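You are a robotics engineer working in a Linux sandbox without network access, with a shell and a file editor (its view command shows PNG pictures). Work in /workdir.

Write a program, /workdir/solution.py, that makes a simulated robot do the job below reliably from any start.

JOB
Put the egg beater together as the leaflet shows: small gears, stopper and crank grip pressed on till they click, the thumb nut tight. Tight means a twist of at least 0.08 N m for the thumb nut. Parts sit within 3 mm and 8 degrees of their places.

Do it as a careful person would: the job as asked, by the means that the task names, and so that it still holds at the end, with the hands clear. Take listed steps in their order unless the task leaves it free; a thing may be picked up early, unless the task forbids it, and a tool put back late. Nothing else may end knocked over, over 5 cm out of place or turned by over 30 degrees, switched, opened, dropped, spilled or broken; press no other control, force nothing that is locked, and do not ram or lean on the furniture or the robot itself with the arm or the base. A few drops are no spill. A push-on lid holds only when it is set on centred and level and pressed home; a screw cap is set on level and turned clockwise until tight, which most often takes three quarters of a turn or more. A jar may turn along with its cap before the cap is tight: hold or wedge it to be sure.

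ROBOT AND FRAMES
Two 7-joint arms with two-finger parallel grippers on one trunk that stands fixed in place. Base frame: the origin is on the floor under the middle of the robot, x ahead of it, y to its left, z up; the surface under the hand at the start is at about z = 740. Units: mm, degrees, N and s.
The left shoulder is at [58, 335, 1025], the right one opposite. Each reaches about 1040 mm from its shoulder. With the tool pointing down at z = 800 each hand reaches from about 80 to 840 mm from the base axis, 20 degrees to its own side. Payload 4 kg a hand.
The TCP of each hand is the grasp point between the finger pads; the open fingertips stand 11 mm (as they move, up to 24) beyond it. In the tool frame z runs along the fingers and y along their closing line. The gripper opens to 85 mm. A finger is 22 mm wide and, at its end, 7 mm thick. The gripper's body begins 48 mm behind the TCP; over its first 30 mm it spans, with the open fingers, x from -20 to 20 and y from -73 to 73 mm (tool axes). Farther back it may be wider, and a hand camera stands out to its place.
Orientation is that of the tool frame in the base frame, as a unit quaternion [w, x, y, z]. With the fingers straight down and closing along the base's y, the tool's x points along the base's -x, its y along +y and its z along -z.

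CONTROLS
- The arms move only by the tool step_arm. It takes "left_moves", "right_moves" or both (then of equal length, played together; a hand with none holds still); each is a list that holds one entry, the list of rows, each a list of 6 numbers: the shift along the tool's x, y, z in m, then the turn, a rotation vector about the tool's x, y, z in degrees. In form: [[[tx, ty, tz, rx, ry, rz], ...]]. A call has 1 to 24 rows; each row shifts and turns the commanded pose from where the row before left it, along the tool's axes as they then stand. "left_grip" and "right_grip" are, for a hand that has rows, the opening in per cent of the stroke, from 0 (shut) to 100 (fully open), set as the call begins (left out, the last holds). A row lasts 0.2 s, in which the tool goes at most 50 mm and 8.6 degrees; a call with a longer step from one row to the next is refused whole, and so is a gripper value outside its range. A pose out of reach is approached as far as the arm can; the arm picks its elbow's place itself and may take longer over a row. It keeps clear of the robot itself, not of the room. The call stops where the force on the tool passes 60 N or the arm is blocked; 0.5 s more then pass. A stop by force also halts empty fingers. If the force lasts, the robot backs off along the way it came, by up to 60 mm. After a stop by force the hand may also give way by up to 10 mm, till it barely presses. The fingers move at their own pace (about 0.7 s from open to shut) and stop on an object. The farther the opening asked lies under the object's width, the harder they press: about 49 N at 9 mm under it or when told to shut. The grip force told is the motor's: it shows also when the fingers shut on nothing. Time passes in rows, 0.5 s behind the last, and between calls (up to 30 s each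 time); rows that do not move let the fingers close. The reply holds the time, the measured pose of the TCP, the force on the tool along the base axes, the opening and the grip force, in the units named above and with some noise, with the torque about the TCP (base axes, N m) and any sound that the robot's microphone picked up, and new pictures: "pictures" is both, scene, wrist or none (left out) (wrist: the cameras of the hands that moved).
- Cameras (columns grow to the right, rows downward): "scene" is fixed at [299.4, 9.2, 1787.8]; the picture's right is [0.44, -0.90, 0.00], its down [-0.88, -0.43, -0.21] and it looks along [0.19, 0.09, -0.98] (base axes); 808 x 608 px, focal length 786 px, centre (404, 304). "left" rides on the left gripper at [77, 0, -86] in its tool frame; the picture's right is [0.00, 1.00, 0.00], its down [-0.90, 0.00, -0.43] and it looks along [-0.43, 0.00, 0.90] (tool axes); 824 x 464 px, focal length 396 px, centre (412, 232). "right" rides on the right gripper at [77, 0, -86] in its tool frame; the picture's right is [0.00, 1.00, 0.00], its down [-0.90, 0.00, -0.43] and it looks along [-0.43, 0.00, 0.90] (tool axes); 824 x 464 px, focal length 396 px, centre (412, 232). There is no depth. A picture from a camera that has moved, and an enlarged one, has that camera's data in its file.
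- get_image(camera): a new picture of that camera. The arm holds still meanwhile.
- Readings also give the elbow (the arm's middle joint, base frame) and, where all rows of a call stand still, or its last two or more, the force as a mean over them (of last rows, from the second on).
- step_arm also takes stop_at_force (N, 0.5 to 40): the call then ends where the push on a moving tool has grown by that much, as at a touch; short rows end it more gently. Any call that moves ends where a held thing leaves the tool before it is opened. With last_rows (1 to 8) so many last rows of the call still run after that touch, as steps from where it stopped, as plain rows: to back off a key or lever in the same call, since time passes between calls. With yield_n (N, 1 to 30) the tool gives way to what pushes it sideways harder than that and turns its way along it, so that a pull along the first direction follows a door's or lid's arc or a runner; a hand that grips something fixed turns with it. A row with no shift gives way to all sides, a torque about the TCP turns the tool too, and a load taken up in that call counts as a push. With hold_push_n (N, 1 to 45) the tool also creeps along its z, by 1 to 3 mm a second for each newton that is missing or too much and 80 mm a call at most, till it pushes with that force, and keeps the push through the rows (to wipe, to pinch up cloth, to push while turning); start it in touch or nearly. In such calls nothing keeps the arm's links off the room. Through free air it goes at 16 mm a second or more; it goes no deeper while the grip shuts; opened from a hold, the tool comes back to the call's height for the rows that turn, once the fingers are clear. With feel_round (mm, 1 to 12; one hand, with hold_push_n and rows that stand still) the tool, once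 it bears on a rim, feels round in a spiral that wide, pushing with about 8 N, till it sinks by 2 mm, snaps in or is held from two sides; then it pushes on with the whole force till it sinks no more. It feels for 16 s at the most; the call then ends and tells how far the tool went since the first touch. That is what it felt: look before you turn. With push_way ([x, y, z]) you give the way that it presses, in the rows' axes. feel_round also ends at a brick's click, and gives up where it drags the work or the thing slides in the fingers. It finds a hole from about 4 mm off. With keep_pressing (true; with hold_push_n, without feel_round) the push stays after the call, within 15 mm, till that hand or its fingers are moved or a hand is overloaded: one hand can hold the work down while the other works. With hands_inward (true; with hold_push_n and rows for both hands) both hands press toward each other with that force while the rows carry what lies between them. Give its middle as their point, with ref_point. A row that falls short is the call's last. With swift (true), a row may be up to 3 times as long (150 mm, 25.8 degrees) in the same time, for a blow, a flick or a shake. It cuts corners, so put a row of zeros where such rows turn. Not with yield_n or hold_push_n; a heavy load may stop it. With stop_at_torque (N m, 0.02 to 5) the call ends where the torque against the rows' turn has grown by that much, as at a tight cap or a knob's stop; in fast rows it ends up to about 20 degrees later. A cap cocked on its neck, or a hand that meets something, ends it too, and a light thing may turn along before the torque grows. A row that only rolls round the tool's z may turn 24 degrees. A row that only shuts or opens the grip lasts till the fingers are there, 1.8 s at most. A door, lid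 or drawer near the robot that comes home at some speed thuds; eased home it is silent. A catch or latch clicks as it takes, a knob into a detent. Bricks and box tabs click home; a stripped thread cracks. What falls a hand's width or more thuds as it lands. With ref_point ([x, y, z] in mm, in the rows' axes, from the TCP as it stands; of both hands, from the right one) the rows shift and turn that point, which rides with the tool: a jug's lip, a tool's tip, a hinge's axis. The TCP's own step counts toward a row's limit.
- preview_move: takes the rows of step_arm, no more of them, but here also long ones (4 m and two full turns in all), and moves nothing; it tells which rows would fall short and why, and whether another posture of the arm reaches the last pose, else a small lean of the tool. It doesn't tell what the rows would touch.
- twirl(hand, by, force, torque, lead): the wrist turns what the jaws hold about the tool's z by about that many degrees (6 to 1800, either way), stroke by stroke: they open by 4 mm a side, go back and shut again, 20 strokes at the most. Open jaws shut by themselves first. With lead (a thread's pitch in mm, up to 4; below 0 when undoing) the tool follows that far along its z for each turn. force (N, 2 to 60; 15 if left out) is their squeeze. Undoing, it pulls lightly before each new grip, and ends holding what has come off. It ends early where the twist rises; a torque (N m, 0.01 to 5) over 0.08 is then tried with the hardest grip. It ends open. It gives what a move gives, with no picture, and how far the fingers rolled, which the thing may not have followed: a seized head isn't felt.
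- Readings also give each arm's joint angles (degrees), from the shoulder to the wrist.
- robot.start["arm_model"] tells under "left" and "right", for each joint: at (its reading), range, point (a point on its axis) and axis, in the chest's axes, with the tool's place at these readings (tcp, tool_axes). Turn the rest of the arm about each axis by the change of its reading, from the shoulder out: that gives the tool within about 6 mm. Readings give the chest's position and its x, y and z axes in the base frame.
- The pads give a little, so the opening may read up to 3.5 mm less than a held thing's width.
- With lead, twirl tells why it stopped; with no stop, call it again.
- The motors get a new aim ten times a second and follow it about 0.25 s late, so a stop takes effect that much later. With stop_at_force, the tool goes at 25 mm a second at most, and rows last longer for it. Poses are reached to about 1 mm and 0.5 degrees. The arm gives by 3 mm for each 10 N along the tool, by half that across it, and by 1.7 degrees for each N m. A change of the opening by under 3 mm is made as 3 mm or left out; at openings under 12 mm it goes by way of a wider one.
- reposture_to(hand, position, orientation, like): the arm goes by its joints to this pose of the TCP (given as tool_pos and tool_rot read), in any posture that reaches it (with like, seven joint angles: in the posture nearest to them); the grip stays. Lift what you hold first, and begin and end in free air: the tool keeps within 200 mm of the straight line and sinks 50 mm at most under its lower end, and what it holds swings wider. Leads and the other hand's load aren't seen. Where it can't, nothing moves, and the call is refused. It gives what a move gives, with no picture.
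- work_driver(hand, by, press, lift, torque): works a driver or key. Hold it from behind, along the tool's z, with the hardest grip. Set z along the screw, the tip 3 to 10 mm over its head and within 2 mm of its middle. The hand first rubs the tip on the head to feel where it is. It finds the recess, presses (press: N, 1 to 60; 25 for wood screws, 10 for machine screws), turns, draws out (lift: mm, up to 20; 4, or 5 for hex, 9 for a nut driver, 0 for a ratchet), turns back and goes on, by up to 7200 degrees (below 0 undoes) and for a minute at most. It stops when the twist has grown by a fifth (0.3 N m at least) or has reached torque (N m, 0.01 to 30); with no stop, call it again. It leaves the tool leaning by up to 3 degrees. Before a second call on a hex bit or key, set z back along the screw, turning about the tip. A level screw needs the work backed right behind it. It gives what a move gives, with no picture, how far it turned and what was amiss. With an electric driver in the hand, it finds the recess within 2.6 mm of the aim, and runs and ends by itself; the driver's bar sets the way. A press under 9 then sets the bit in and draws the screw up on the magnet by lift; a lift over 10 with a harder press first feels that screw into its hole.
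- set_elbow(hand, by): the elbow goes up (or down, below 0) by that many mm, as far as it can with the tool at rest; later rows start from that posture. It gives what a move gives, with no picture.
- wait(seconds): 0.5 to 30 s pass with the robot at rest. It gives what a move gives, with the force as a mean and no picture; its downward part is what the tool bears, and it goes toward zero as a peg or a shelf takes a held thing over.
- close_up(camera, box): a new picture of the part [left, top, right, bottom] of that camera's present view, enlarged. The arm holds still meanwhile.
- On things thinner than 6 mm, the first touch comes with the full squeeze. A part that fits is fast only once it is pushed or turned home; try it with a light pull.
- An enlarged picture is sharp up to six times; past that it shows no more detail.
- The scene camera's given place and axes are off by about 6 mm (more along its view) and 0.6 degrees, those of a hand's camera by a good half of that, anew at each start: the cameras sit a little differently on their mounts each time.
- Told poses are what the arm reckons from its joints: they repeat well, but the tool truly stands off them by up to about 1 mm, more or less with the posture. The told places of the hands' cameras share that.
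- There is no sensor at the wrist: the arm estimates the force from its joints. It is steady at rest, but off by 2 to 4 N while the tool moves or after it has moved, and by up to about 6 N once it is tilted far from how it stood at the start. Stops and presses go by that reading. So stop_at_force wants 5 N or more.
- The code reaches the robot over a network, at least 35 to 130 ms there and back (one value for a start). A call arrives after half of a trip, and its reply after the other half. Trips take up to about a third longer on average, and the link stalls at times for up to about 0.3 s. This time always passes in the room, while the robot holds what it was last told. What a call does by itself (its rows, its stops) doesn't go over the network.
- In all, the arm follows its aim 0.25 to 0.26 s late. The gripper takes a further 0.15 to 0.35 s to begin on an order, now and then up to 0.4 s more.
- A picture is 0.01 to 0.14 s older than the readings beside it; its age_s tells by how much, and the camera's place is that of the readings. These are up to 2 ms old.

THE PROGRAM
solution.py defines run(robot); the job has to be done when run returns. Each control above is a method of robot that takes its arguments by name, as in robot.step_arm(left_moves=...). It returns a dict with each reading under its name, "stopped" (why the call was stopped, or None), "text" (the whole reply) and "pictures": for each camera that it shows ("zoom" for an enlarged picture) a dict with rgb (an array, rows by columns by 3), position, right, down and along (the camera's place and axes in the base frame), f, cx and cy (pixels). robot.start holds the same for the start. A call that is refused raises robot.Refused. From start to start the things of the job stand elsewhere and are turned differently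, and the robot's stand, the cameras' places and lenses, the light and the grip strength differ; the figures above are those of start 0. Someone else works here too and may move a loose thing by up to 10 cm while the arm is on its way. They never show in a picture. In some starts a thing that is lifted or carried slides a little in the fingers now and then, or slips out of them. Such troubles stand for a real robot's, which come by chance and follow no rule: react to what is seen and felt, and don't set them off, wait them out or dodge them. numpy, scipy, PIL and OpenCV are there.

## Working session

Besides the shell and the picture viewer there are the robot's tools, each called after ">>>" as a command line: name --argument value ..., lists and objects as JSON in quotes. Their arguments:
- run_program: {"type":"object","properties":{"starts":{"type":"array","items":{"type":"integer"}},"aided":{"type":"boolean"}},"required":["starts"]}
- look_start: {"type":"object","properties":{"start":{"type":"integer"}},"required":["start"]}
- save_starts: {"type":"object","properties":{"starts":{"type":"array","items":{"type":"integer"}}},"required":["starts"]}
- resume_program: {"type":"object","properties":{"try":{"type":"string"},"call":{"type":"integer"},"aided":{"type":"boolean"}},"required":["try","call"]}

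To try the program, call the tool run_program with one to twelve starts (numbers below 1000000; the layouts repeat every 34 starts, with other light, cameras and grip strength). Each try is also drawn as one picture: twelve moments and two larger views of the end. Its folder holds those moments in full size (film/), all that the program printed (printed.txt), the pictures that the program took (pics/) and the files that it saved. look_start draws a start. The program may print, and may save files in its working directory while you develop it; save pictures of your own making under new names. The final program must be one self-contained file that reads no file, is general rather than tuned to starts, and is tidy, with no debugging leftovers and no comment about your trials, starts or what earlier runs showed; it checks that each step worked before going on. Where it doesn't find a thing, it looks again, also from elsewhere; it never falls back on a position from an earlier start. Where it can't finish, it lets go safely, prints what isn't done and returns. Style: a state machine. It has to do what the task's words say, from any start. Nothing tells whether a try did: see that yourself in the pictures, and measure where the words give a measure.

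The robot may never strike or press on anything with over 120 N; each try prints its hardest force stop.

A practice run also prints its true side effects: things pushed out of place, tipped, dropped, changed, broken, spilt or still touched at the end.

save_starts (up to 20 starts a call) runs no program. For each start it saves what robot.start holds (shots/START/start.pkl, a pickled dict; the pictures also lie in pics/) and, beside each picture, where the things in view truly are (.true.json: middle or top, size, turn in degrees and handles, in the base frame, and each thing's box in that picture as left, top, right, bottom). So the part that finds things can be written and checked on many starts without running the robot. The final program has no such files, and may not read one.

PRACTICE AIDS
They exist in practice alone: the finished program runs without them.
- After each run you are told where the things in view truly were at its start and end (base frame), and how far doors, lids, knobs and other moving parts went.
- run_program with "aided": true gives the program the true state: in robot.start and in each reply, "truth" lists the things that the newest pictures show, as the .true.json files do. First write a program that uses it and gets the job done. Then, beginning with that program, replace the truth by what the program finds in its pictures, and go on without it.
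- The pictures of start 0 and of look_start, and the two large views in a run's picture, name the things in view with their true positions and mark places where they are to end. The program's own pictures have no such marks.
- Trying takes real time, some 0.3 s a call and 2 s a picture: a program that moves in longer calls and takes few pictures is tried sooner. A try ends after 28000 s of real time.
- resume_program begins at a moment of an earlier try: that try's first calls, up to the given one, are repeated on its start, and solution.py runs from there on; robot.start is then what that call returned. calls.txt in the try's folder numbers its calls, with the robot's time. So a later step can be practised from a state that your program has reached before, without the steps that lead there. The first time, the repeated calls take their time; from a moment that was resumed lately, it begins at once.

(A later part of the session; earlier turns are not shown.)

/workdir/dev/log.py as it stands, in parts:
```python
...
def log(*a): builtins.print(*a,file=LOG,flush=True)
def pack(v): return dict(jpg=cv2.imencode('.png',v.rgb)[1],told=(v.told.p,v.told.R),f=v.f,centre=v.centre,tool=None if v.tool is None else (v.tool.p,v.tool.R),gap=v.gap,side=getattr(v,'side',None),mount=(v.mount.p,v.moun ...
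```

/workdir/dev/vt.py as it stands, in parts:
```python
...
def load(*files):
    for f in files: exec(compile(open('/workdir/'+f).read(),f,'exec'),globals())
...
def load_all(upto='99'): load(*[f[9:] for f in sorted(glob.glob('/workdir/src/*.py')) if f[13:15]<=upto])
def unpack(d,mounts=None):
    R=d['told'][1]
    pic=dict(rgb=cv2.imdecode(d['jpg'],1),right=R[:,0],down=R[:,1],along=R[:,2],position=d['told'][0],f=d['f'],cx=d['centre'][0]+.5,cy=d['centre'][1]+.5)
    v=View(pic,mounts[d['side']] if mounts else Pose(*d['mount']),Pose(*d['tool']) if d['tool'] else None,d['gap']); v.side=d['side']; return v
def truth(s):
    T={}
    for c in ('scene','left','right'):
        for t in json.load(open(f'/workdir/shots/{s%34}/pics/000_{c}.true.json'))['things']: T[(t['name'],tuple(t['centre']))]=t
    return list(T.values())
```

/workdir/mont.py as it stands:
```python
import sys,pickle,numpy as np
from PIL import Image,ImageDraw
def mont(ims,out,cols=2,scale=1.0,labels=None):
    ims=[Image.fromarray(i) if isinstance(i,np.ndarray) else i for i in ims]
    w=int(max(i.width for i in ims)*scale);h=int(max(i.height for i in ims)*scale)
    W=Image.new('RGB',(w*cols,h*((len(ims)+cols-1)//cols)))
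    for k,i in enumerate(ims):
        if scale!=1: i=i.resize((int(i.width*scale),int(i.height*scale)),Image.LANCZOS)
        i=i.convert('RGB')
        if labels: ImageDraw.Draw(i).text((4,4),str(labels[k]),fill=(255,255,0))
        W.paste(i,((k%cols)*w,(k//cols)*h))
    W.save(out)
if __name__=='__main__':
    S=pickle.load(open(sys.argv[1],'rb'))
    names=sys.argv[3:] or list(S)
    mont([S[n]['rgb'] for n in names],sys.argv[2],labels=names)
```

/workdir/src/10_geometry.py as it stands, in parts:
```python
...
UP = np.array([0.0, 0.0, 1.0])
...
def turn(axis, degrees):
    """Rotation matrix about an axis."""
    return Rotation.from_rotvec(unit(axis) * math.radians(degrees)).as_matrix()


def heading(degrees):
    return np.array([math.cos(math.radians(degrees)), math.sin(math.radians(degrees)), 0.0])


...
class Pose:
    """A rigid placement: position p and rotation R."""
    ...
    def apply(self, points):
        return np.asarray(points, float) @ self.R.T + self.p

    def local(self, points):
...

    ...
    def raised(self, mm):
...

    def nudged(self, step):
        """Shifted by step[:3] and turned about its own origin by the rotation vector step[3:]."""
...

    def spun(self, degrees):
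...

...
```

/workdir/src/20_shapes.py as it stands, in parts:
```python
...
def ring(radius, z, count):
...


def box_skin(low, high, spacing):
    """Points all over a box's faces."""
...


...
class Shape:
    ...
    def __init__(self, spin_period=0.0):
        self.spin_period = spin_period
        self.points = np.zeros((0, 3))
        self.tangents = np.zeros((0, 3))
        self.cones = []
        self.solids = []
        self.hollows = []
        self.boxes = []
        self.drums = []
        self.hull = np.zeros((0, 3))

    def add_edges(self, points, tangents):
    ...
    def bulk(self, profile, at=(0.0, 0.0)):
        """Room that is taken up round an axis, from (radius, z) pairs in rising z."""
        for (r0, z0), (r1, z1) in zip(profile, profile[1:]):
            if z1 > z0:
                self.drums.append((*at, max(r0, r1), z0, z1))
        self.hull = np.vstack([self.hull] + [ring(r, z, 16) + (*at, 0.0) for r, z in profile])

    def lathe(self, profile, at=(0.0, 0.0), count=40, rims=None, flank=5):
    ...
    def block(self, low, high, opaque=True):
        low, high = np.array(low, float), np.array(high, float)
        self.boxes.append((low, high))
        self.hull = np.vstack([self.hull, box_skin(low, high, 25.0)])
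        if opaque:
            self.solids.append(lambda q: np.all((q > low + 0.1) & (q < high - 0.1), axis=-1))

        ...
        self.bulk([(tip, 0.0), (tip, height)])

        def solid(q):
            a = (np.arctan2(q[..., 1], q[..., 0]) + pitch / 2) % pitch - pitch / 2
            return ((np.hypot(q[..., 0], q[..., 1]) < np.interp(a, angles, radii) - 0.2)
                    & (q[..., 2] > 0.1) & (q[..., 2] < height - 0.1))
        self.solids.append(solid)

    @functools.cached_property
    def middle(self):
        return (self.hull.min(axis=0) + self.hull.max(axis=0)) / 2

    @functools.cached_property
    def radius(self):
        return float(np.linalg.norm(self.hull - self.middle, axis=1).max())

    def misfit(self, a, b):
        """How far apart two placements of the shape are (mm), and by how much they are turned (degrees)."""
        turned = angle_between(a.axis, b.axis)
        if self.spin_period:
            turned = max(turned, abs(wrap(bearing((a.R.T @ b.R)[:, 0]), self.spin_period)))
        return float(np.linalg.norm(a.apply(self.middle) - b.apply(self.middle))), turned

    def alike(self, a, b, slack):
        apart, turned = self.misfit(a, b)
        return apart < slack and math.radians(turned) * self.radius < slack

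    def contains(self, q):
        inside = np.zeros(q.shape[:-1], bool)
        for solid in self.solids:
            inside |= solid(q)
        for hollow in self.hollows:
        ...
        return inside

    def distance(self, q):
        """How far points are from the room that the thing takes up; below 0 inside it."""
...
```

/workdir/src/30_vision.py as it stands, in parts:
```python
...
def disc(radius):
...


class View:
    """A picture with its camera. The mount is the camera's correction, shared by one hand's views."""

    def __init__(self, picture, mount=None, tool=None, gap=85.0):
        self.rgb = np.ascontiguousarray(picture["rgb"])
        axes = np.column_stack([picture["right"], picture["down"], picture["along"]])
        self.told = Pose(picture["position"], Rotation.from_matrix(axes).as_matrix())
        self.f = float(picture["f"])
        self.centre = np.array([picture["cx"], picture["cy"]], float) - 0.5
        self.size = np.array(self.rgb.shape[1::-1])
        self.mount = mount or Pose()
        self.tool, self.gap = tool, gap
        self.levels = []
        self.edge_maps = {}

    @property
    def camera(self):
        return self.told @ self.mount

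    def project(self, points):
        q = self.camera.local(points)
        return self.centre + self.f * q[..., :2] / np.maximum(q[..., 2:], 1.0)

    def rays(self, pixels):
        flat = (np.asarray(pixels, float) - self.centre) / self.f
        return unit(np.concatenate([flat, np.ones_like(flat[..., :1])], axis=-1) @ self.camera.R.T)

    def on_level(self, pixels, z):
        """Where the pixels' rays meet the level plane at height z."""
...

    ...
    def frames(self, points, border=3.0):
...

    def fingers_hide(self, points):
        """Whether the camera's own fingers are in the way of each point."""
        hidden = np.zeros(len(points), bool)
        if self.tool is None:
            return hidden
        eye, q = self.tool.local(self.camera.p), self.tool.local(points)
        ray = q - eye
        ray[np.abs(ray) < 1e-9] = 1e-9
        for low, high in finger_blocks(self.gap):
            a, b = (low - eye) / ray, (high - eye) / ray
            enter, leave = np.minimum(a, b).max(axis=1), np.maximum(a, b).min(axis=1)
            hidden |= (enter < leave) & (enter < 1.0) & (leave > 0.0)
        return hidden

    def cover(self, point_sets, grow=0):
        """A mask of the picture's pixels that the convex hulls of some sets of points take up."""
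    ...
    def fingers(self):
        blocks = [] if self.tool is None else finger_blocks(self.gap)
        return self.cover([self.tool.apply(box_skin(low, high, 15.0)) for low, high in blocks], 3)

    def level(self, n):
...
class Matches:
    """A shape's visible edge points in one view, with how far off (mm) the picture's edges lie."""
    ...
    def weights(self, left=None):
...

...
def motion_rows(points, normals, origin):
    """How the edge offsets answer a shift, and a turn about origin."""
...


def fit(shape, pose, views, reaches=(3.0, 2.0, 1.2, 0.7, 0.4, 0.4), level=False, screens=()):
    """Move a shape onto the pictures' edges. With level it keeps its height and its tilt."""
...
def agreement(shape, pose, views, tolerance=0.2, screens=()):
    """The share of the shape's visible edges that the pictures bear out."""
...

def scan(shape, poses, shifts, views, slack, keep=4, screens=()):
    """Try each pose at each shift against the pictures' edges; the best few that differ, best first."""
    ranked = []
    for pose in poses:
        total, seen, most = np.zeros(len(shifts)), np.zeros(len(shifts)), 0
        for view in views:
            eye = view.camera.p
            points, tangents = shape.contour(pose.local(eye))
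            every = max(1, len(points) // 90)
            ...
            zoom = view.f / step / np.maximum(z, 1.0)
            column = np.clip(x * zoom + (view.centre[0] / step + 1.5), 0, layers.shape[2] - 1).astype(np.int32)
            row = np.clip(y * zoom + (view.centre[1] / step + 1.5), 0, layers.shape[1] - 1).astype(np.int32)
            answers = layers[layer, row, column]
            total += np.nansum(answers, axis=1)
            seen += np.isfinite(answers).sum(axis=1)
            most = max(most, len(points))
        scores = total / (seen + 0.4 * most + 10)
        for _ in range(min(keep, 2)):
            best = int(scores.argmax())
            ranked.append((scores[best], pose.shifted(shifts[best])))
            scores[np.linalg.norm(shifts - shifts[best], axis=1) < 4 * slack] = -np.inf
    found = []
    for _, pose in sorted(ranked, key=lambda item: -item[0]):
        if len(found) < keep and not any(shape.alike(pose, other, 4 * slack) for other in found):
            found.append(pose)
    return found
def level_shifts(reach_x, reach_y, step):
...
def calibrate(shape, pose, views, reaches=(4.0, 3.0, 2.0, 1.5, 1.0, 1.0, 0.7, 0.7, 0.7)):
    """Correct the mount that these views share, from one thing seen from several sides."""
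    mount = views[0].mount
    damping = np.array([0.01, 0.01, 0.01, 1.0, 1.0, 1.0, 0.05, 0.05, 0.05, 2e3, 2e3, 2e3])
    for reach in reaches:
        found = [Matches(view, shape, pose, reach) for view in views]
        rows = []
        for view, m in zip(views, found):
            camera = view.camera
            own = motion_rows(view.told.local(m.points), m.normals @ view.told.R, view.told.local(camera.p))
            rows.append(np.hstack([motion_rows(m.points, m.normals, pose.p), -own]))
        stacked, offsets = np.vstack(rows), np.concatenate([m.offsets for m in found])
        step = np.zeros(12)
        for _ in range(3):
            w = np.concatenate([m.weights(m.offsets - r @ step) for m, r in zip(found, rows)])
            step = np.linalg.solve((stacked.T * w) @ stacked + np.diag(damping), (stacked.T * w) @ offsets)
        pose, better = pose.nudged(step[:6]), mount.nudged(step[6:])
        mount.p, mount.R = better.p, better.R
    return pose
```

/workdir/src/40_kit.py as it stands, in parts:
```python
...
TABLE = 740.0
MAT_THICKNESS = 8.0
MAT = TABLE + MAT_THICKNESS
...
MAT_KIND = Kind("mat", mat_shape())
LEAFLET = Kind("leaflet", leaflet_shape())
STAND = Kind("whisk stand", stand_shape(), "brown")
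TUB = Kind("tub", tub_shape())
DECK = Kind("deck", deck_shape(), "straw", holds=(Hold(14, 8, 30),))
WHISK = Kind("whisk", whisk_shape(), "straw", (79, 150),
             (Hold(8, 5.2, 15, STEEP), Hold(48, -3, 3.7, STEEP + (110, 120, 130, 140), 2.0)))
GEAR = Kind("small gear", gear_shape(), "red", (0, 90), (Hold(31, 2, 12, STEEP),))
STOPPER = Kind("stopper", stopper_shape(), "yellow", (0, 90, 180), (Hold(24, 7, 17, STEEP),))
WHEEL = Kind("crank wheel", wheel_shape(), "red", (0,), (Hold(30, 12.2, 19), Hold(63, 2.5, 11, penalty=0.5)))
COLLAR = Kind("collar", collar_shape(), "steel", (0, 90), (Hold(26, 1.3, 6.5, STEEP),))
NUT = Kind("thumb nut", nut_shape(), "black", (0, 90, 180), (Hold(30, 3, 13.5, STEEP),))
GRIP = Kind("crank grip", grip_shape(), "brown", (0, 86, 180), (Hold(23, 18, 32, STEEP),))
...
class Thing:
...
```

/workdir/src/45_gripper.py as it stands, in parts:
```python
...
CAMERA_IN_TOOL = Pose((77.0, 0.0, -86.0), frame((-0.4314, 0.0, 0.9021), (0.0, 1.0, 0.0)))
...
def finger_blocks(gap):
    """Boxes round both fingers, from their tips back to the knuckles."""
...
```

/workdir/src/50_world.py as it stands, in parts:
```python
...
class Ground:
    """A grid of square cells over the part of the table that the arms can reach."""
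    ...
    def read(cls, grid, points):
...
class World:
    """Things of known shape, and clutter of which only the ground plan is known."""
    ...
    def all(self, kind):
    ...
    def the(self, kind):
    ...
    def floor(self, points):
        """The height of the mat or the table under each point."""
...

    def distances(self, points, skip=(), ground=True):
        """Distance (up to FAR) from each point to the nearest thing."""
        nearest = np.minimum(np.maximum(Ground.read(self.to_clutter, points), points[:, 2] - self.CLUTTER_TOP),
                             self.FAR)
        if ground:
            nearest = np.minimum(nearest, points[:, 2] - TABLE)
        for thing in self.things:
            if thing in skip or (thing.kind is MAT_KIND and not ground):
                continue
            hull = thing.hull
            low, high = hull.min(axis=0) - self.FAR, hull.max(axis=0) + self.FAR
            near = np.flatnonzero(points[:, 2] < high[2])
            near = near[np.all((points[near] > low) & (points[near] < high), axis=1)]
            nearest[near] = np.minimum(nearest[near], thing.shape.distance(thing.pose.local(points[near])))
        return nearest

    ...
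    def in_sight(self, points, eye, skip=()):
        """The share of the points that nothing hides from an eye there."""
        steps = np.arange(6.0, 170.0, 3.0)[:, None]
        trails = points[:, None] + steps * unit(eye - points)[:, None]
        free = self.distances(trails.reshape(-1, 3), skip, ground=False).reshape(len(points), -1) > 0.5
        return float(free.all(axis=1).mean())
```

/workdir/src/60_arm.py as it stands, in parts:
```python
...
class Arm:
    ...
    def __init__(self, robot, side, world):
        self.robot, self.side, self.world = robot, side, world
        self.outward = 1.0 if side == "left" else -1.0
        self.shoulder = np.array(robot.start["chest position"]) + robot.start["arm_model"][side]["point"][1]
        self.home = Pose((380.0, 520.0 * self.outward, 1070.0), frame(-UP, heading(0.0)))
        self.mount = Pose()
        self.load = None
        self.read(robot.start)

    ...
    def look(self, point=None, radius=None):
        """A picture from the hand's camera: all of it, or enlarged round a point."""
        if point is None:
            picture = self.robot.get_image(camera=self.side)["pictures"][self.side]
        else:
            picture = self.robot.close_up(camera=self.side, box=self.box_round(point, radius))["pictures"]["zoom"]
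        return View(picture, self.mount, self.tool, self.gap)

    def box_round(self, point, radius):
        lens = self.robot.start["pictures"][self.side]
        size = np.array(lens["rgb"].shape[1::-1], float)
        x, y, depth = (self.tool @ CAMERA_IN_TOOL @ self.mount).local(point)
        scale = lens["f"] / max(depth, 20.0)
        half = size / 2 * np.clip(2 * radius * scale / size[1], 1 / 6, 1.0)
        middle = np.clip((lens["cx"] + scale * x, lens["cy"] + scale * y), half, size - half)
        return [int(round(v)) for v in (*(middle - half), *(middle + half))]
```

```bash
cd /workdir; cat > dev/sv.py <<'EOF'
# offline: load a survey, calibrate it roughly on the mat
exec(open('/workdir/dev/vt.py').read()); load_all()
import time,os
def survey(d):
    s=int(d.split('start')[1]); T=truth(s); M={'left':Pose(),'right':Pose()}
    V=[unpack(x,M) for x in pickle.load(open(d+'/survey.pkl','rb'))][:8]
    b=[t for t in T if t['name']=='egg beater board'][0]; m=Pose((*b['centre'][:2],TABLE)).spun(b['yaw']+90)
    f=f'/tmp/mount{s}.pkl'
    if not os.path.exists(f):
        for side in M:
            vs=[v for v in V if v.side==side]; mount=M[side]
            for reach in (12,9,7,5,4,3,3):
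                F=[Matches(v,MAT_KIND.shape,m,reach) for v in vs]
                A=np.vstack([-motion_rows(v.told.local(x.points),x.normals@v.told.R,v.told.local(v.camera.p)) for v,x in zip(vs,F)]); o=np.concatenate([x.offsets for x in F]); w=np.concatenate([x.weights() for x in F])
                st=np.linalg.solve((A.T*w)@A+np.diag([5,5,.05,2e3,2e3,2e3]),(A.T*w)@o); q=mount.nudged(st); mount.p,mount.R=q.p,q.R
        pickle.dump({k:(v.p,v.R) for k,v in M.items()},open(f,'wb'))
    for k,(p,R) in pickle.load(open(f,'rb')).items(): M[k].p,M[k].R=p,R
    return s,T,V,m
DIRS=sorted(glob.glob('/workdir/runs/01[12]_*'))
EOF
cat > /tmp/t.py <<'EOF'
exec(open('/workdir/dev/sv.py').read())
import collections
S=collections.defaultdict(list)
for d in DIRS:
    s,T,V,m=survey(d)
    for v in V:
        L=cv2.GaussianBlur(np.log(v.rgb.astype(np.float32)+8),(0,0),1.0)
        def at(P):
            u=np.rint(v.project(P)).astype(int); ok=v.frames(P); u=u[ok]; u=u[~v.fingers[u[:,1],u[:,0]]]; return L[u[:,1],u[:,0]]
        g=m.apply(level_shifts(160,355,10)+(0,0,8)); ref=np.median(at(g),axis=0)
        def add(n,x):
            if len(x)>3:
                x=np.median(x,axis=0)-ref; S[n].append((x[0]-x[1],x[2]-x[1],x.mean()))
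        S['mat abs'].append((ref[0]-ref[1],ref[2]-ref[1],ref.mean()))
        add('table',at(m.apply(np.array([(-182,y,0) for y in range(-300,300,20)]))))
        for t in T:
            c=np.array(t['centre'],float); n=t['name']
            if t.get('tilt',0)>20 and 'grip' not in n: continue
            if n in('small gear','steel collar','thumb nut'): add(n,at(c+ring(9.5,t['size'][2]/2,12)))
            if n in('filler stopper','crank grip'): add(n,at(c+ring(4,8,12)))
            if n=='gear deck': add(n,at(c+ring(15,-15,12)))
            if n=='whisk stand': add(n,at(c+ring(10,35,12)))
            if n=='beater tub': add(n,at(c+ring(25,-39,12)))
for n,x in S.items():
    x=np.array(x); print(f'{n:16s}',len(x),*[np.percentile(x[:,k],[3,15,50,85,97]) for k in range(3)])
EOF
python3 /tmp/t.py
```

```text
mat abs          104 [-0.3  -0.25 -0.2  -0.17 -0.09] [0.01 0.04 0.09 0.14 0.17] [4.59 4.69 4.81 4.91 4.95]
table            65 [0.13 0.17 0.19 0.21 0.27] [-0.16 -0.15 -0.12 -0.1  -0.08] [-0.28  0.02  0.15  0.2   0.24]
beater tub       92 [0.1  0.13 0.16 0.19 0.2 ] [-0.23 -0.21 -0.17 -0.13 -0.09] [-0.35 -0.28 -0.22 -0.11 -0.07]
gear deck        71 [0.27 0.28 0.31 0.33 0.34] [-0.5  -0.48 -0.45 -0.39 -0.32] [0.13 0.18 0.36 0.42 0.52]
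steel collar     63 [0.16 0.19 0.21 0.23 0.24] [-0.24 -0.21 -0.17 -0.11 -0.02] [-0.15  0.03  0.26  0.62  0.76]
crank grip       66 [0.34 0.4  0.46 0.49 0.49] [-0.57 -0.56 -0.51 -0.46 -0.39] [0.01 0.1  0.25 0.34 0.37]
filler stopper   33 [0.22 0.31 0.36 0.43 0.46] [-1.77 -1.74 -1.44 -1.25 -0.88] [-0.07  0.06  0.18  0.33  0.35]
thumb nut        57 [0.16 0.19 0.2  0.21 0.22] [-0.18 -0.17 -0.13 -0.08 -0.05] [-0.65 -0.41 -0.28 -0.06  0.1 ]
small gear       103 [0.53 0.74 1.17 1.36 1.46] [-0.41 -0.36 -0.26 -0.17 -0.08] [-0.63 -0.36 -0.16  0.22  0.47]
whisk stand      45 [0.37 0.39 0.43 0.48 0.49] [-0.53 -0.52 -0.45 -0.38 -0.34] [0.15 0.2  0.3  0.42 0.46]
```

```bash
cd /workdir; python3 - <<'EOF'
p='/workdir/src/20_shapes.py'
s=open(p).read()
s=s.replace('''        self.hull = np.zeros((0, 3))
''','''        self.pieces = []
''')
s=s.replace('''                self.drums.append((*at, max(r0, r1), z0, z1))
        self.hull = np.vstack([self.hull] + [ring(r, z, 16) + (*at, 0.0) for r, z in profile])
''','''                self.drums.append((*at, max(r0, r1), z0, z1))
                self.pieces.append(np.vstack([ring(r0, z0, 16), ring(r1, z1, 16)]) + (*at, 0.0))
''')
s=s.replace('''        self.hull = np.vstack([self.hull, box_skin(low, high, 25.0)])
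''','''        self.pieces.append(box_skin(low, high, 25.0))
''')
s=s.replace('''    @functools.cached_property
    def middle(self):''','''    @functools.cached_property
    def hull(self):
        """Points all over the outside."""
        return np.unique(np.vstack(self.pieces), axis=0)

    @functools.cached_property
    def core(self):
        """Points well inside the solid, where a picture shows its colour."""
        ticks = np.linspace(self.hull.min(axis=0), self.hull.max(axis=0), 23).T
        grid = np.stack(np.meshgrid(*ticks), axis=-1).reshape(-1, 3)
        probes = 1.5 * np.vstack([np.eye(3), -np.eye(3)])
        inside = grid[self.contains(grid[:, None] + probes).all(axis=1)]
        return inside[::max(1, len(inside) // 150)]

    @functools.cached_property
    def middle(self):''')
open(p,'w').write(s)
p='/workdir/src/30_vision.py'
s=open(p).read()
s=s.replace('''    """A picture with its camera. The mount is the camera's correction, shared by one hand's views."""

    def __init__(self, picture, mount=None, tool=None, gap=85.0):''','''    """A picture from a hand's camera."""

    def __init__(self, picture, lens, tool, gap):''')
s=s.replace('''class View:''','''class Lens:
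    """What has been learnt about one camera: how it really sits, and the tint that it gives to grey."""

    def __init__(self):
        self.mount = Pose()
        self.cast = np.zeros(2)


class View:''')
s=s.replace('''        self.mount = mount or Pose()
        self.tool, self.gap = tool, gap
''','''        self.lens, self.tool, self.gap = lens, tool, gap
''')
s=s.replace("return self.told @ self.mount","return self.told @ self.lens.mount")
s=s.replace('''        if self.tool is None:
            return hidden
''','')
s=s.replace('''        blocks = [] if self.tool is None else finger_blocks(self.gap)
        return self.cover([self.tool.apply(box_skin(low, high, 15.0)) for low, high in blocks], 3)
''','''        return self.cover([self.tool.apply(box_skin(low, high, 15.0)) for low, high in finger_blocks(self.gap)], 3)

    @functools.cached_property
    def raw_tints(self):
        """Per pixel, how much redder and how much yellower it is than it is green and blue."""
        red, green, blue = cv2.split(cv2.GaussianBlur(np.log(self.rgb.astype(np.float32) + 8.0), (0, 0), 1.0))
        return np.dstack([red - green, green - blue])

    @property
    def tints(self):
        return self.raw_tints - self.lens.cast.astype(np.float32)

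    def sample(self, picture, points):
        """A picture's values at those points that are in the frame and not behind the fingers."""
        points = points[self.frames(points)]
        column, row = np.rint(self.project(points[~self.fingers_hide(points)])).astype(int).T
        return picture[row, column]
''')
s=s.replace('''    mount = views[0].mount
''','''    lens = views[0].lens
''')
s=s.replace('''        pose, better = pose.nudged(step[:6]), mount.nudged(step[6:])
        mount.p, mount.R = better.p, better.R
''','''        pose, lens.mount = pose.nudged(step[:6]), lens.mount.nudged(step[6:])
''')
s=s.replace("Correct the mount that these views share","Correct the mount of the camera that took these views")
s=s.replace('''def scan(shape, poses, shifts, views, slack, keep=4, screens=()):''','''def scan(shape, poses, shifts, views, slack, keep=4, screens=()):''')
s=s.replace("for _ in range(min(keep, 2)):","for _ in range(max(2, keep // len(poses))):")
open(p,'w').write(s)
p='/workdir/src/60_arm.py'
s=open(p).read()
s=s.replace("self.mount = Pose()","self.lens = Lens()").replace("View(picture, self.mount,","View(picture, self.lens,")
s=s.replace('''        lens = self.robot.start["pictures"][self.side]
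        size = np.array(lens["rgb"].shape[1::-1], float)
        x, y, depth = (self.tool @ CAMERA_IN_TOOL @ self.mount).local(point)
        scale = lens["f"] / max(depth, 20.0)''','''        whole = self.robot.start["pictures"][self.side]
        size = np.array(whole["rgb"].shape[1::-1], float)
        x, y, depth = (self.tool @ CAMERA_IN_TOOL @ self.lens.mount).local(point)
        scale = whole["f"] / max(depth, 20.0)''').replace('(lens["cx"] + scale * x, lens["cy"] + scale * y)','(whole["cx"] + scale * x, whole["cy"] + scale * y)')
open(p,'w').write(s)
p='/workdir/src/40_kit.py'
s=open(p).read()
s=s.replace('"brown"','"wood"').replace('"straw"','"wood"').replace('"steel"','"grey"').replace('"black"','"grey"')
s=s.replace('''    @property
    def middle(self):''','''    @property
    def pieces(self):
        return [self.pose.apply(piece) for piece in self.shape.pieces]

    @property
    def middle(self):''')
open(p,'w').write(s)
p='/workdir/dev/vt.py'
s=open(p).read()
s=s.replace("v=View(pic,mounts[d['side']] if mounts else Pose(*d['mount']),","L=Lens(); L.mount=Pose(*d['mount']); L.cast=d.get('cast',L.cast)\n    v=View(pic,mounts[d['side']] if mounts else L,")
open(p,'w').write(s)
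p='/workdir/dev/log.py'
s=open(p).read()
s=s.replace("mount=(v.mount.p,v.mount.R))","mount=(v.lens.mount.p,v.lens.mount.R),cast=v.lens.cast)")
open(p,'w').write(s)
open('/workdir/dev/sv.py','w').write('''exec(open('/workdir/dev/vt.py').read()); load_all()
import time,os
def survey(d):
    s=int(d.split('start')[1]); T=truth(s); M={'left':Lens(),'right':Lens()}
    V=[unpack(x,M) for x in pickle.load(open(d+'/survey.pkl','rb'))][:8]
    b=[t for t in T if t['name']=='egg beater board'][0]; m=Pose((*b['centre'][:2],TABLE)).spun(b['yaw']+90)
    for k,(p,R) in pickle.load(open(f'/tmp/mount{s}.pkl','rb')).items(): M[k].mount=Pose(p,R)
    return s,T,V,m
DIRS=sorted(glob.glob('/workdir/runs/01[12]_*'))
''')
EOF
cat > src/65_finding.py <<'EOF'


# ---------------------------------------------------------------------------
# Finding things in pictures
# ---------------------------------------------------------------------------

MAT_TINT = np.array([-0.20, -0.14])
WORK_AREA = np.array([320.0, 490.0])


def has_colour(tints, colour):
    depth = np.hypot(tints[..., 0], tints[..., 1])
    hue = np.degrees(np.arctan2(tints[..., 1], tints[..., 0]))
    if colour == "red":
        return (depth > 0.2) & (hue > -30) & (hue < 33)
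    if colour == "yellow":
        return (depth > 0.6) & (hue > 66) & (hue < 110)
    if colour == "wood":
        return (depth > 0.15) & (depth < 0.85) & (hue > 33) & (hue < 105)
    return depth < 0.17


def learn_cast(views, mat):
    """Set a camera's grey point from the mat, whose own tint is known."""
    patch = mat.pose.apply(level_shifts(160, 355, 10) + UP * MAT_THICKNESS)
    views[0].lens.cast = np.median(np.vstack([view.sample(view.raw_tints, patch) for view in views]), axis=0) - MAT_TINT


def colour_share(thing, views):
    """In the view that suits it best, how much of a thing shows in its own colour."""
    shares = [0.0]
    for view in views:
        tints = view.sample(view.raw_tints, thing.pose.apply(thing.shape.core)) - view.lens.cast
        if len(tints) > 10:
            shares.append(float(has_colour(tints, thing.kind.colour).mean()))
    return max(shares)


def find_large(kind, poses, shifts, views, screens=()):
    """A large thing that stands about level, and how well the pictures bear it out."""
    shape, results = kind.shape, []
    for pose in scan(shape, poses, shifts, views, 6.0, 5):
        pose = fit(shape, pose, views, (13, 9, 6, 4, 3), level=True, screens=screens)
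        for turned in (pose, pose.spun(180)) if kind is DECK else (pose,):
            results.append((agreement(shape, turned, views, 2.5, screens), Thing(kind, turned)))
    return max(results, key=lambda result: result[0])


def resting(shape, R, middle, floor):
    """The pose with that rotation whose middle is over a point and whose lowest point is on a floor."""
    p = np.array(middle, float) - R @ shape.middle
    p[2] = floor - (shape.hull @ R[2]).min()
    return Pose(p, R)


@functools.lru_cache(maxsize=None)
def attitudes(kind):
    """The ways that a part may lie."""
    period = kind.shape.spin_period
    spins = np.arange(0.0, period, 10.0) if period else (0.0,)
    steepest = {WHEEL: 20, GEAR: 90, COLLAR: 90}.get(kind, 180)
    step = 15.0 if kind is WHISK else 18.0
    result = []
    for tilt in np.arange(0.0, steepest + 1, step):
        count = max(1, round(360 * math.sin(math.radians(tilt)) / step))
        result += [turn(heading(360 * k / count), tilt) @ turn(UP, spin) for k in range(count) for spin in spins]
    return result


def screens_round(world, point, skip=()):
    """The things that may hide something at a point."""
    return [(thing.shape, thing.pose) for thing in world.things
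            if thing not in skip and thing.kind not in (MAT_KIND, LEAFLET, TUB)
            and thing.shape.distance(thing.pose.local(point)) < 70]


def best_views(views, point, world, skip=()):
    """The views that show a point, the plainest first."""
    marks = point + ring(10.0, 0.0, 6)
    rated = []
    for view in views:
        shown = (view.frames(marks, 8.0) & ~view.fingers_hide(marks)).mean()
        if shown > 0.8:
            shown *= world.in_sight(marks, view.camera.p, skip)
            rated.append((shown * view.f / np.linalg.norm(view.camera.p - point), view))
    rated.sort(key=lambda item: -item[0])
    return [view for worth, view in rated if worth > 0.4 * rated[0][0]]


def recognise(kind, near, spread, views, world, skip=()):
    """A part of this kind within spread of a place, whichever way it lies, and how well it fits."""
    shape = kind.shape
    views = best_views(views, near, world, skip)[:4]
    if not views:
        return 0.0, None
    screens = screens_round(world, near, skip)
    pixel = 1.0 / float(views[0].scale(near))
    slack = 0.1 * shape.radius ** 0.85 + 0.5 * pixel
    floors = world.floors_near(near)
    grid = level_shifts(spread, spread, slack)
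    shifts = np.vstack([grid + UP * (floor - floors[0]) for floor in floors])
    poses = [resting(shape, R, near, floors[0]) for R in attitudes(kind)]
    tolerance = max(0.25, 0.8 * pixel)
    reaches = np.geomspace(2.2 * slack, 1.5 * tolerance, 6)
    results = []
    for pose in scan(shape, poses, shifts, views[:2], slack, 6, screens):
        thing = Thing(kind, fit(shape, pose, views, reaches, screens=screens))
        merit = agreement(shape, thing.pose, views, tolerance, screens)
        merit *= min(1.0, 0.2 + colour_share(thing, views))
        merit *= math.exp(-(max(0.0, world.hovering(thing, skip) - 3.0) / 8.0) ** 2)
        results.append((merit, thing))
    return max(results, key=lambda result: result[0])


def colour_spots(kind, views, world):
    """Places where the pictures show a patch of a part's colour, and of about its size, that is not explained."""
    area = 2.0 * kind.shape.radius ** 2
    places = []
    for view in views:
        known = [piece for thing in world.things if thing.kind not in (MAT_KIND, TUB) for piece in thing.pieces]
        mask = has_colour(view.tints, kind.colour) & ~view.fingers & ~view.cover(known, 2)
        mask = cv2.morphologyEx(mask.astype(np.uint8), cv2.MORPH_OPEN, disc(2))
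        _, _, stats, centres = cv2.connectedComponentsWithStats(mask)
        for size, centre in zip(stats[1:, cv2.CC_STAT_AREA], centres[1:]):
            place = view.on_level(centre, MAT + 0.45 * kind.shape.radius)
            share = size / float(view.scale(place)) ** 2 / area
            if 0.05 < share < 5.0 and world.in_work_area(place):
                places.append((math.exp(-abs(math.log(share / 0.7))), place))
    spots = []
    for worth, place in sorted(places, key=lambda item: -item[0]):
        spot = next((spot for spot in spots if np.linalg.norm(spot[1] - place) < 0.9 * kind.shape.radius), None)
        if spot is None:
            spots.append([worth, place])
        else:
            spot[0] += worth
    return [place for _, place in sorted(spots, key=lambda spot: -spot[0])]


def outline_spots(kind, views, world, count):
    """Places where the pictures show the outline of a grey part standing upright."""
    mat = world.the(MAT_KIND)
    places = mat.pose.apply(level_shifts(*WORK_AREA, 2.5) + UP * (MAT_THICKNESS - 2.0))
    places = places[world.distances(places + 8.0 * UP, ground=False, clutter=False) > 8.0]
    return [pose.apply(kind.shape.middle) for pose in
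            scan(kind.shape, [Pose(mat.pose.p)], places - mat.pose.p, views, 2.5, count)]


def find_parts(kind, wanted, views, world):
    """Look all over the work area for loose parts of a kind; add them to the world."""
    spots = colour_spots(kind, views, world)[:wanted + 4]
    if kind.colour == "grey":
        spots = outline_spots(kind, views, world, 4) + spots[:3]
    found = []
    for spot in spots:
        if any(merit > SURE and np.linalg.norm(thing.middle - spot) < kind.shape.radius for merit, thing in found):
            continue
        merit, thing = recognise(kind, spot, 0.45 * kind.shape.radius + 5.0, views, world)
        DBG.append((kind.name, spot, merit, thing))
        if merit > LIKELY and not any(world.overlap(thing, other) for m, other in found if m >= merit):
            found = [(m, other) for m, other in found if not world.overlap(thing, other)] + [(merit, thing)]
        if sum(merit > SURE for merit, _ in found) >= wanted:
            break
    things = [thing for _, thing in sorted(found, key=lambda item: -item[0])[:wanted]]
    world.things += things
    return things


SURE, LIKELY = 0.9, 0.3
DBG = []
EOF
python3 - <<'EOF'
p='/workdir/src/50_world.py'
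s=open(p).read()
s=s.replace('''    def distances(self, points, skip=(), ground=True):
        """Distance (up to FAR) from each point to the nearest thing."""
        nearest = np.minimum(np.maximum(Ground.read(self.to_clutter, points), points[:, 2] - self.CLUTTER_TOP),
                             self.FAR)
''','''    def floors_near(self, point):
        """The heights at which a part may rest near a point."""
        floors = set(self.floor(point + ring(35.0, 0.0, 12)))
        deck = self.the(DECK)
        if deck is not None and np.all(np.abs(deck.pose.local(point)[:2]) < (87, 60)):
            floors.add(deck.pose.p[2])
        return sorted(floors)

    def in_work_area(self, point):
        return bool(np.all(np.abs(self.the(MAT_KIND).pose.local(point)[:2]) < WORK_AREA))

    def hovering(self, thing, skip=()):
        """How far a thing is from resting on anything, or how deep it is sunk in."""
        return abs(float(self.distances(thing.hull, (thing, *skip), clutter=False).min()))

    @staticmethod
    def overlap(a, b):
        return b.shape.distance(b.pose.local(a.pose.apply(a.shape.core))).min() < 0.0

    def distances(self, points, skip=(), ground=True, clutter=True):
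        """Distance (up to FAR) from each point to the nearest thing."""
        nearest = np.full(len(points), self.FAR)
        if clutter:
            above = points[:, 2] - self.CLUTTER_TOP
            nearest = np.minimum(nearest, np.maximum(Ground.read(self.to_clutter, points), above))
''')
s=s.replace("self.distances(trails.reshape(-1, 3), skip, ground=False)","self.distances(trails.reshape(-1, 3), skip, ground=False, clutter=False)")
open(p,'w').write(s)
EOF
cat > /tmp/t.py <<'EOF'
exec(open('/workdir/dev/sv.py').read())
NAME={'tub':'beater tub','deck':'gear deck','whisk':'whisk head','crank wheel':'crank wheel','collar':'steel collar','small gear':'small gear','thumb nut':'thumb nut','crank grip':'crank grip','stopper':'filler stopper','whisk stand':'whisk stand'}
def err(th,T):
    c=[(np.linalg.norm(th.middle-t['centre']),t) for t in T if t['name']==NAME[th.kind.name]]
    if not c: return '?'
    e,t=min(c,key=lambda x:x[0]); return f"{e:.0f}/{th.pose.tilt:.0f}-{t['tilt']}"
for d in DIRS[int(sys.argv[1])::int(sys.argv[2])]:
    s,T,V,m=survey(d); w=World(); mat=Thing(MAT_KIND,m); w.things.append(mat); t0=time.time(); DBG.clear()
    for side in('left','right'): learn_cast([v for v in V if v.side==side],mat)
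    a,l=find_large(LEAFLET,[(m@Pose((240,0,0))).spun(a) for a in range(-14,15,2)],level_shifts(70,220,7),V); w.things.append(l)
    out=f'{s} leaf {a:.2f}'
    for k,z in((DECK,19),(STAND,8),(TUB,8)):
        a,th=find_large(k,[m.raised(z).spun(a) for a in range(0,180,6)],level_shifts(200,360,8),V[::2]+V[1::4]); w.things.append(th); out+=f' | {k.name[-5:]} {a:.2f} {err(th,T)}'
    out+=f' t{time.time()-t0:.0f}\n  '
    for k,n in((WHEEL,1),(WHISK,2),(GEAR,2),(STOPPER,1),(GRIP,1),(NUT,1),(COLLAR,1)):
        r=find_parts(k,n,V,w)
        out+=f' | {k.name[-5:]} '+' '.join(f"{x[2]:.2f}"+(f"[{err(x[3],T)}]" if x[3] in r else '') for x in DBG if x[0]==k.name)
    print(out,f't{time.time()-t0:.0f}',flush=True)
    pickle.dump([(t.kind.name,t.pose.p,t.pose.R) for t in w.things],open(f'/tmp/world{s}.pkl','wb'))
EOF
export OMP_NUM_THREADS=1 OPENBLAS_NUM_THREADS=1; (timeout 550 python3 /tmp/t.py 0 2 > /tmp/o0 2>&1 & timeout 550 python3 /tmp/t.py 1 2 >/tmp/o1 2>&1; wait); cat /tmp/o0 /tmp/o1
```

```text
11 leaf 0.92 | deck 0.97 1/0-0 | stand 0.92 1/0-0 | tub 0.89 1/0-0 t11
   | wheel 0.83[1/0-0] 0.20 0.39 0.17 | whisk 0.35[37/82-79] 0.78[1/81-79] 0.31 0.06 0.16 0.28 |  gear 0.77[2/7-0] 0.83[1/29-28] | opper 0.96[2/7-0] |  grip 0.24 0.12 0.86[2/87-86] 0.34 0.15 | b nut 0.88[2/1-0] 0.42 0.19 0.16 0.43 0.49 0.87 | ollar 0.88[1/3-0] 0.30 0.43 0.57 0.88 0.33 0.49 t50
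38 leaf 0.88 | deck 0.94 1/0-0 | stand 0.93 1/0-0 | tub 0.87 1/0-0 t10
   | wheel 0.78[2/1-0] 0.12 0.15 | whisk 0.30 0.26 0.34 0.84[5/150-150] 0.56[7/78-79] 0.00 |  gear 0.66 0.63[3/19-0] 0.66[3/14-0] 0.14 0.59 | opper 0.64[7/44-90] |  grip 0.86[1/87-86] 0.15 0.64 0.00 0.00 | b nut 0.83[2/1-0] 0.58 0.11 0.12 0.83 0.48 0.42 | ollar 0.88[2/4-0] 0.12 0.46 0.21 0.49 0.44 0.18 t43
44 leaf 0.90 | deck 0.93 1/0-0 | stand 0.84 1/0-0 | tub 0.84 0/0-0 t11
   | wheel 0.68[2/2-0] 0.14 0.15 | whisk 0.73[4/78-79] 0.78 0.52 0.84[4/25-25] 0.33 0.27 |  gear 0.65[4/17-0] 0.64[8/94-0] 0.65 | opper 0.90[5/7-0] |  grip 0.86[2/70-69] 0.23 0.55 0.08 0.28 | b nut 0.71 0.45 0.11 0.14 0.44 0.78[5/6-0] 0.48 | ollar 0.88[1/5-0] 0.46 0.29 0.48 0.88 0.59 0.19 t51
51 leaf 0.89 | deck 0.89 2/0-0 | stand 0.94 2/0-0 | tub 0.84 2/0-0 t11
   | wheel 0.68[3/3-0] 0.14 0.18 0.39 0.41 | whisk 0.64[2/88-88] 0.29 0.77[3/72-69] 0.45 0.46 0.23 |  gear 0.63[3/2-0] 0.70[8/93-0] | opper 0.72[2/9-0] 0.22 |  grip 0.86[1/86-86] 0.56 0.61 0.50 0.51 | b nut 0.76 0.55 0.14 0.13 0.77[2/10-0] 0.35 0.53 | ollar 0.75[2/15-0] 0.09 0.51 0.38 0.45 0.28 0.22 t53
57 leaf 1.00 | deck 0.95 0/0-0 | stand 0.92 1/0-0 | tub 0.86 0/0-0 t10
   | wheel 0.82[2/0-0] 0.17 0.21 0.39 | whisk 0.31 0.88[1/88-88] 0.62[2/70-79] 0.37 0.06 0.14 |  gear 0.78[3/2-0] 0.80[1/25-25] 0.49 0.49 | opper 0.96[2/1-0] |  grip 0.83[2/90-86] 0.44 0.30 0.45 0.29 | b nut 0.84[2/1-0] 0.48 0.15 0.26 0.46 0.84 0.39 | ollar 0.82 0.57 0.36 0.91[0/3-0] t47
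60 leaf 0.90 | deck 0.96 0/0-0 | stand 0.96 1/0-0 | tub 0.86 1/0-0 t9
   | wheel 0.77[1/1-0] 0.17 0.18 0.44 0.42 | whisk 0.27 0.80[3/80-79] 0.32 0.80[2/80-79] 0.21 0.19 |  gear 0.65[1/4-0] 0.72[3/1-0] | opper 0.91[1/3-0] |  grip 0.83[2/89-86] 0.34 0.34 0.40 0.48 | b nut 0.79[2/0-0] 0.44 0.18 0.15 0.79 0.43 0.01 | ollar 0.79 0.39 0.34 0.34 0.80[3/2-0] 0.50 0.47 t43
65 leaf 0.84 | deck 0.96 1/0-0 | stand 0.93 1/0-0 | tub 0.89 0/0-0 t8
   | wheel 0.74[3/1-0] 0.14 0.20 0.38 | whisk 0.75[1/74-74] 0.86[2/3-4] 0.21 0.36 0.34 0.30 |  gear 0.78[9/93-0] 0.54[3/31-0] | opper 0.84[2/7-0] |  grip 0.85 0.40 0.32 0.85[2/86-85] 0.28 | b nut 0.85 0.56 0.13 0.13 0.86[4/4-0] 0.46 0.10 | ollar 0.74 0.46 0.17 0.49 0.19 0.82[2/5-0] 0.24 t46
34 leaf 0.93 | deck 0.96 1/0-0 | stand 0.89 1/0-0 | tub 0.90 0/0-0 t11
   | wheel 0.78[3/1-0] 0.14 0.19 | whisk 0.51 0.66[5/79-79] 0.17 0.22 0.34 0.52[282/73-79] |  gear 0.67[4/14-0] 0.65[1/7-0] 0.19 0.13 0.05 0.09 | opper 0.91[3/5-0] |  grip 0.43 0.74[6/72-69] 0.55 0.44 0.18 | b nut 0.81 0.37 0.19 0.64 0.39 0.63 0.82[3/3-0] | ollar 0.78 0.50 0.82[3/4-0] 0.49 0.78 0.70 0.56 t49
39 leaf 0.84 | deck 0.95 2/0-0 | stand 0.94 1/0-0 | tub 0.84 1/0-0 t10
   | wheel 0.74[2/16-17] 0.11 0.19 | whisk 0.87[2/23-24] 0.31 0.56[5/77-79] 0.07 0.36 0.33 |  gear 0.66[1/2-0] 0.60[2/17-0] | opper 0.42[2/30-90] |  grip 0.81[1/85-85] 0.27 0.28 0.15 0.46 | b nut 0.81 0.42 0.81[2/4-0] 0.11 0.46 0.80 0.67 | ollar 0.78[2/2-0] 0.10 0.38 0.63 0.77 0.43 0.54 t48
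50 leaf 0.87 | deck 0.95 1/0-0 | stand 0.93 1/0-0 | tub 0.90 1/0-0 t11
   | wheel 0.82[2/1-0] 0.12 0.16 0.34 0.61 | whisk 0.58[4/76-79] 0.33 0.76[1/139-139] 0.28 0.46 0.17 |  gear 0.61[2/23-0] 0.86[1/1-0] 0.56 | opper 0.88[2/2-0] |  grip 0.83[2/87-86] 0.68 0.32 0.38 0.28 | b nut 0.90[1/1-0] | ollar 0.93[3/4-0] t46
56 leaf 0.91 | deck 0.96 2/0-0 | stand 0.92 2/0-0 | tub 0.91 1/0-0 t11
   | wheel 0.85[3/2-0] 0.17 0.16 | whisk 0.79[2/79-79] 0.81[3/79-79] 0.31 0.25 0.22 0.11 |  gear 0.73[2/2-0] 0.73[3/30-30] 0.72 | opper 0.91[4/8-0] |  grip 0.85[3/89-86] 0.80 0.40 0.64 0.41 | b nut 0.89[3/2-0] 0.89 0.12 0.50 0.89 0.33 0.30 | ollar 0.80[4/35-35] 0.33 0.44 0.69 0.29 0.28 0.52 t50
59 leaf 0.94 | deck 0.94 2/0-0 | stand 0.95 2/0-0 | tub 0.86 1/0-0 t10
   | wheel 0.66[4/3-0] 0.14 0.16 0.39 | whisk 0.64[4/79-79] 0.26 0.78[3/89-88] 0.23 0.37 0.23 |  gear 0.69[3/3-0] 0.73[1/30-27] | opper 0.64[8/19-39] |  grip 0.70[2/89-86] 0.00 0.08 0.31 0.41 | b nut 0.85[1/30-29] 0.56 0.15 0.21 0.15 0.54 0.26 | ollar 0.81[2/5-0] 0.23 0.23 0.46 0.32 0.40 0.34 t49
62 leaf 0.90 | deck 0.96 2/0-0 | stand 0.94 2/0-0 | tub 0.83 1/0-0 t10
   | wheel 0.80[3/1-0] 0.14 0.18 0.38 | whisk 0.50[10/75-79] 0.80[2/80-79] 0.26 0.11 0.20 0.43 |  gear 0.80[2/32-31] 0.78[2/1-0] | opper 0.87[1/7-10] |  grip 0.82[2/86-86] 0.26 0.00 0.07 0.13 | b nut 0.75 0.52 0.14 0.14 0.48 0.76[1/2-0] 0.64 | ollar 0.88[2/4-0] 0.26 0.18 0.42 0.88 0.44 0.53 t42
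```

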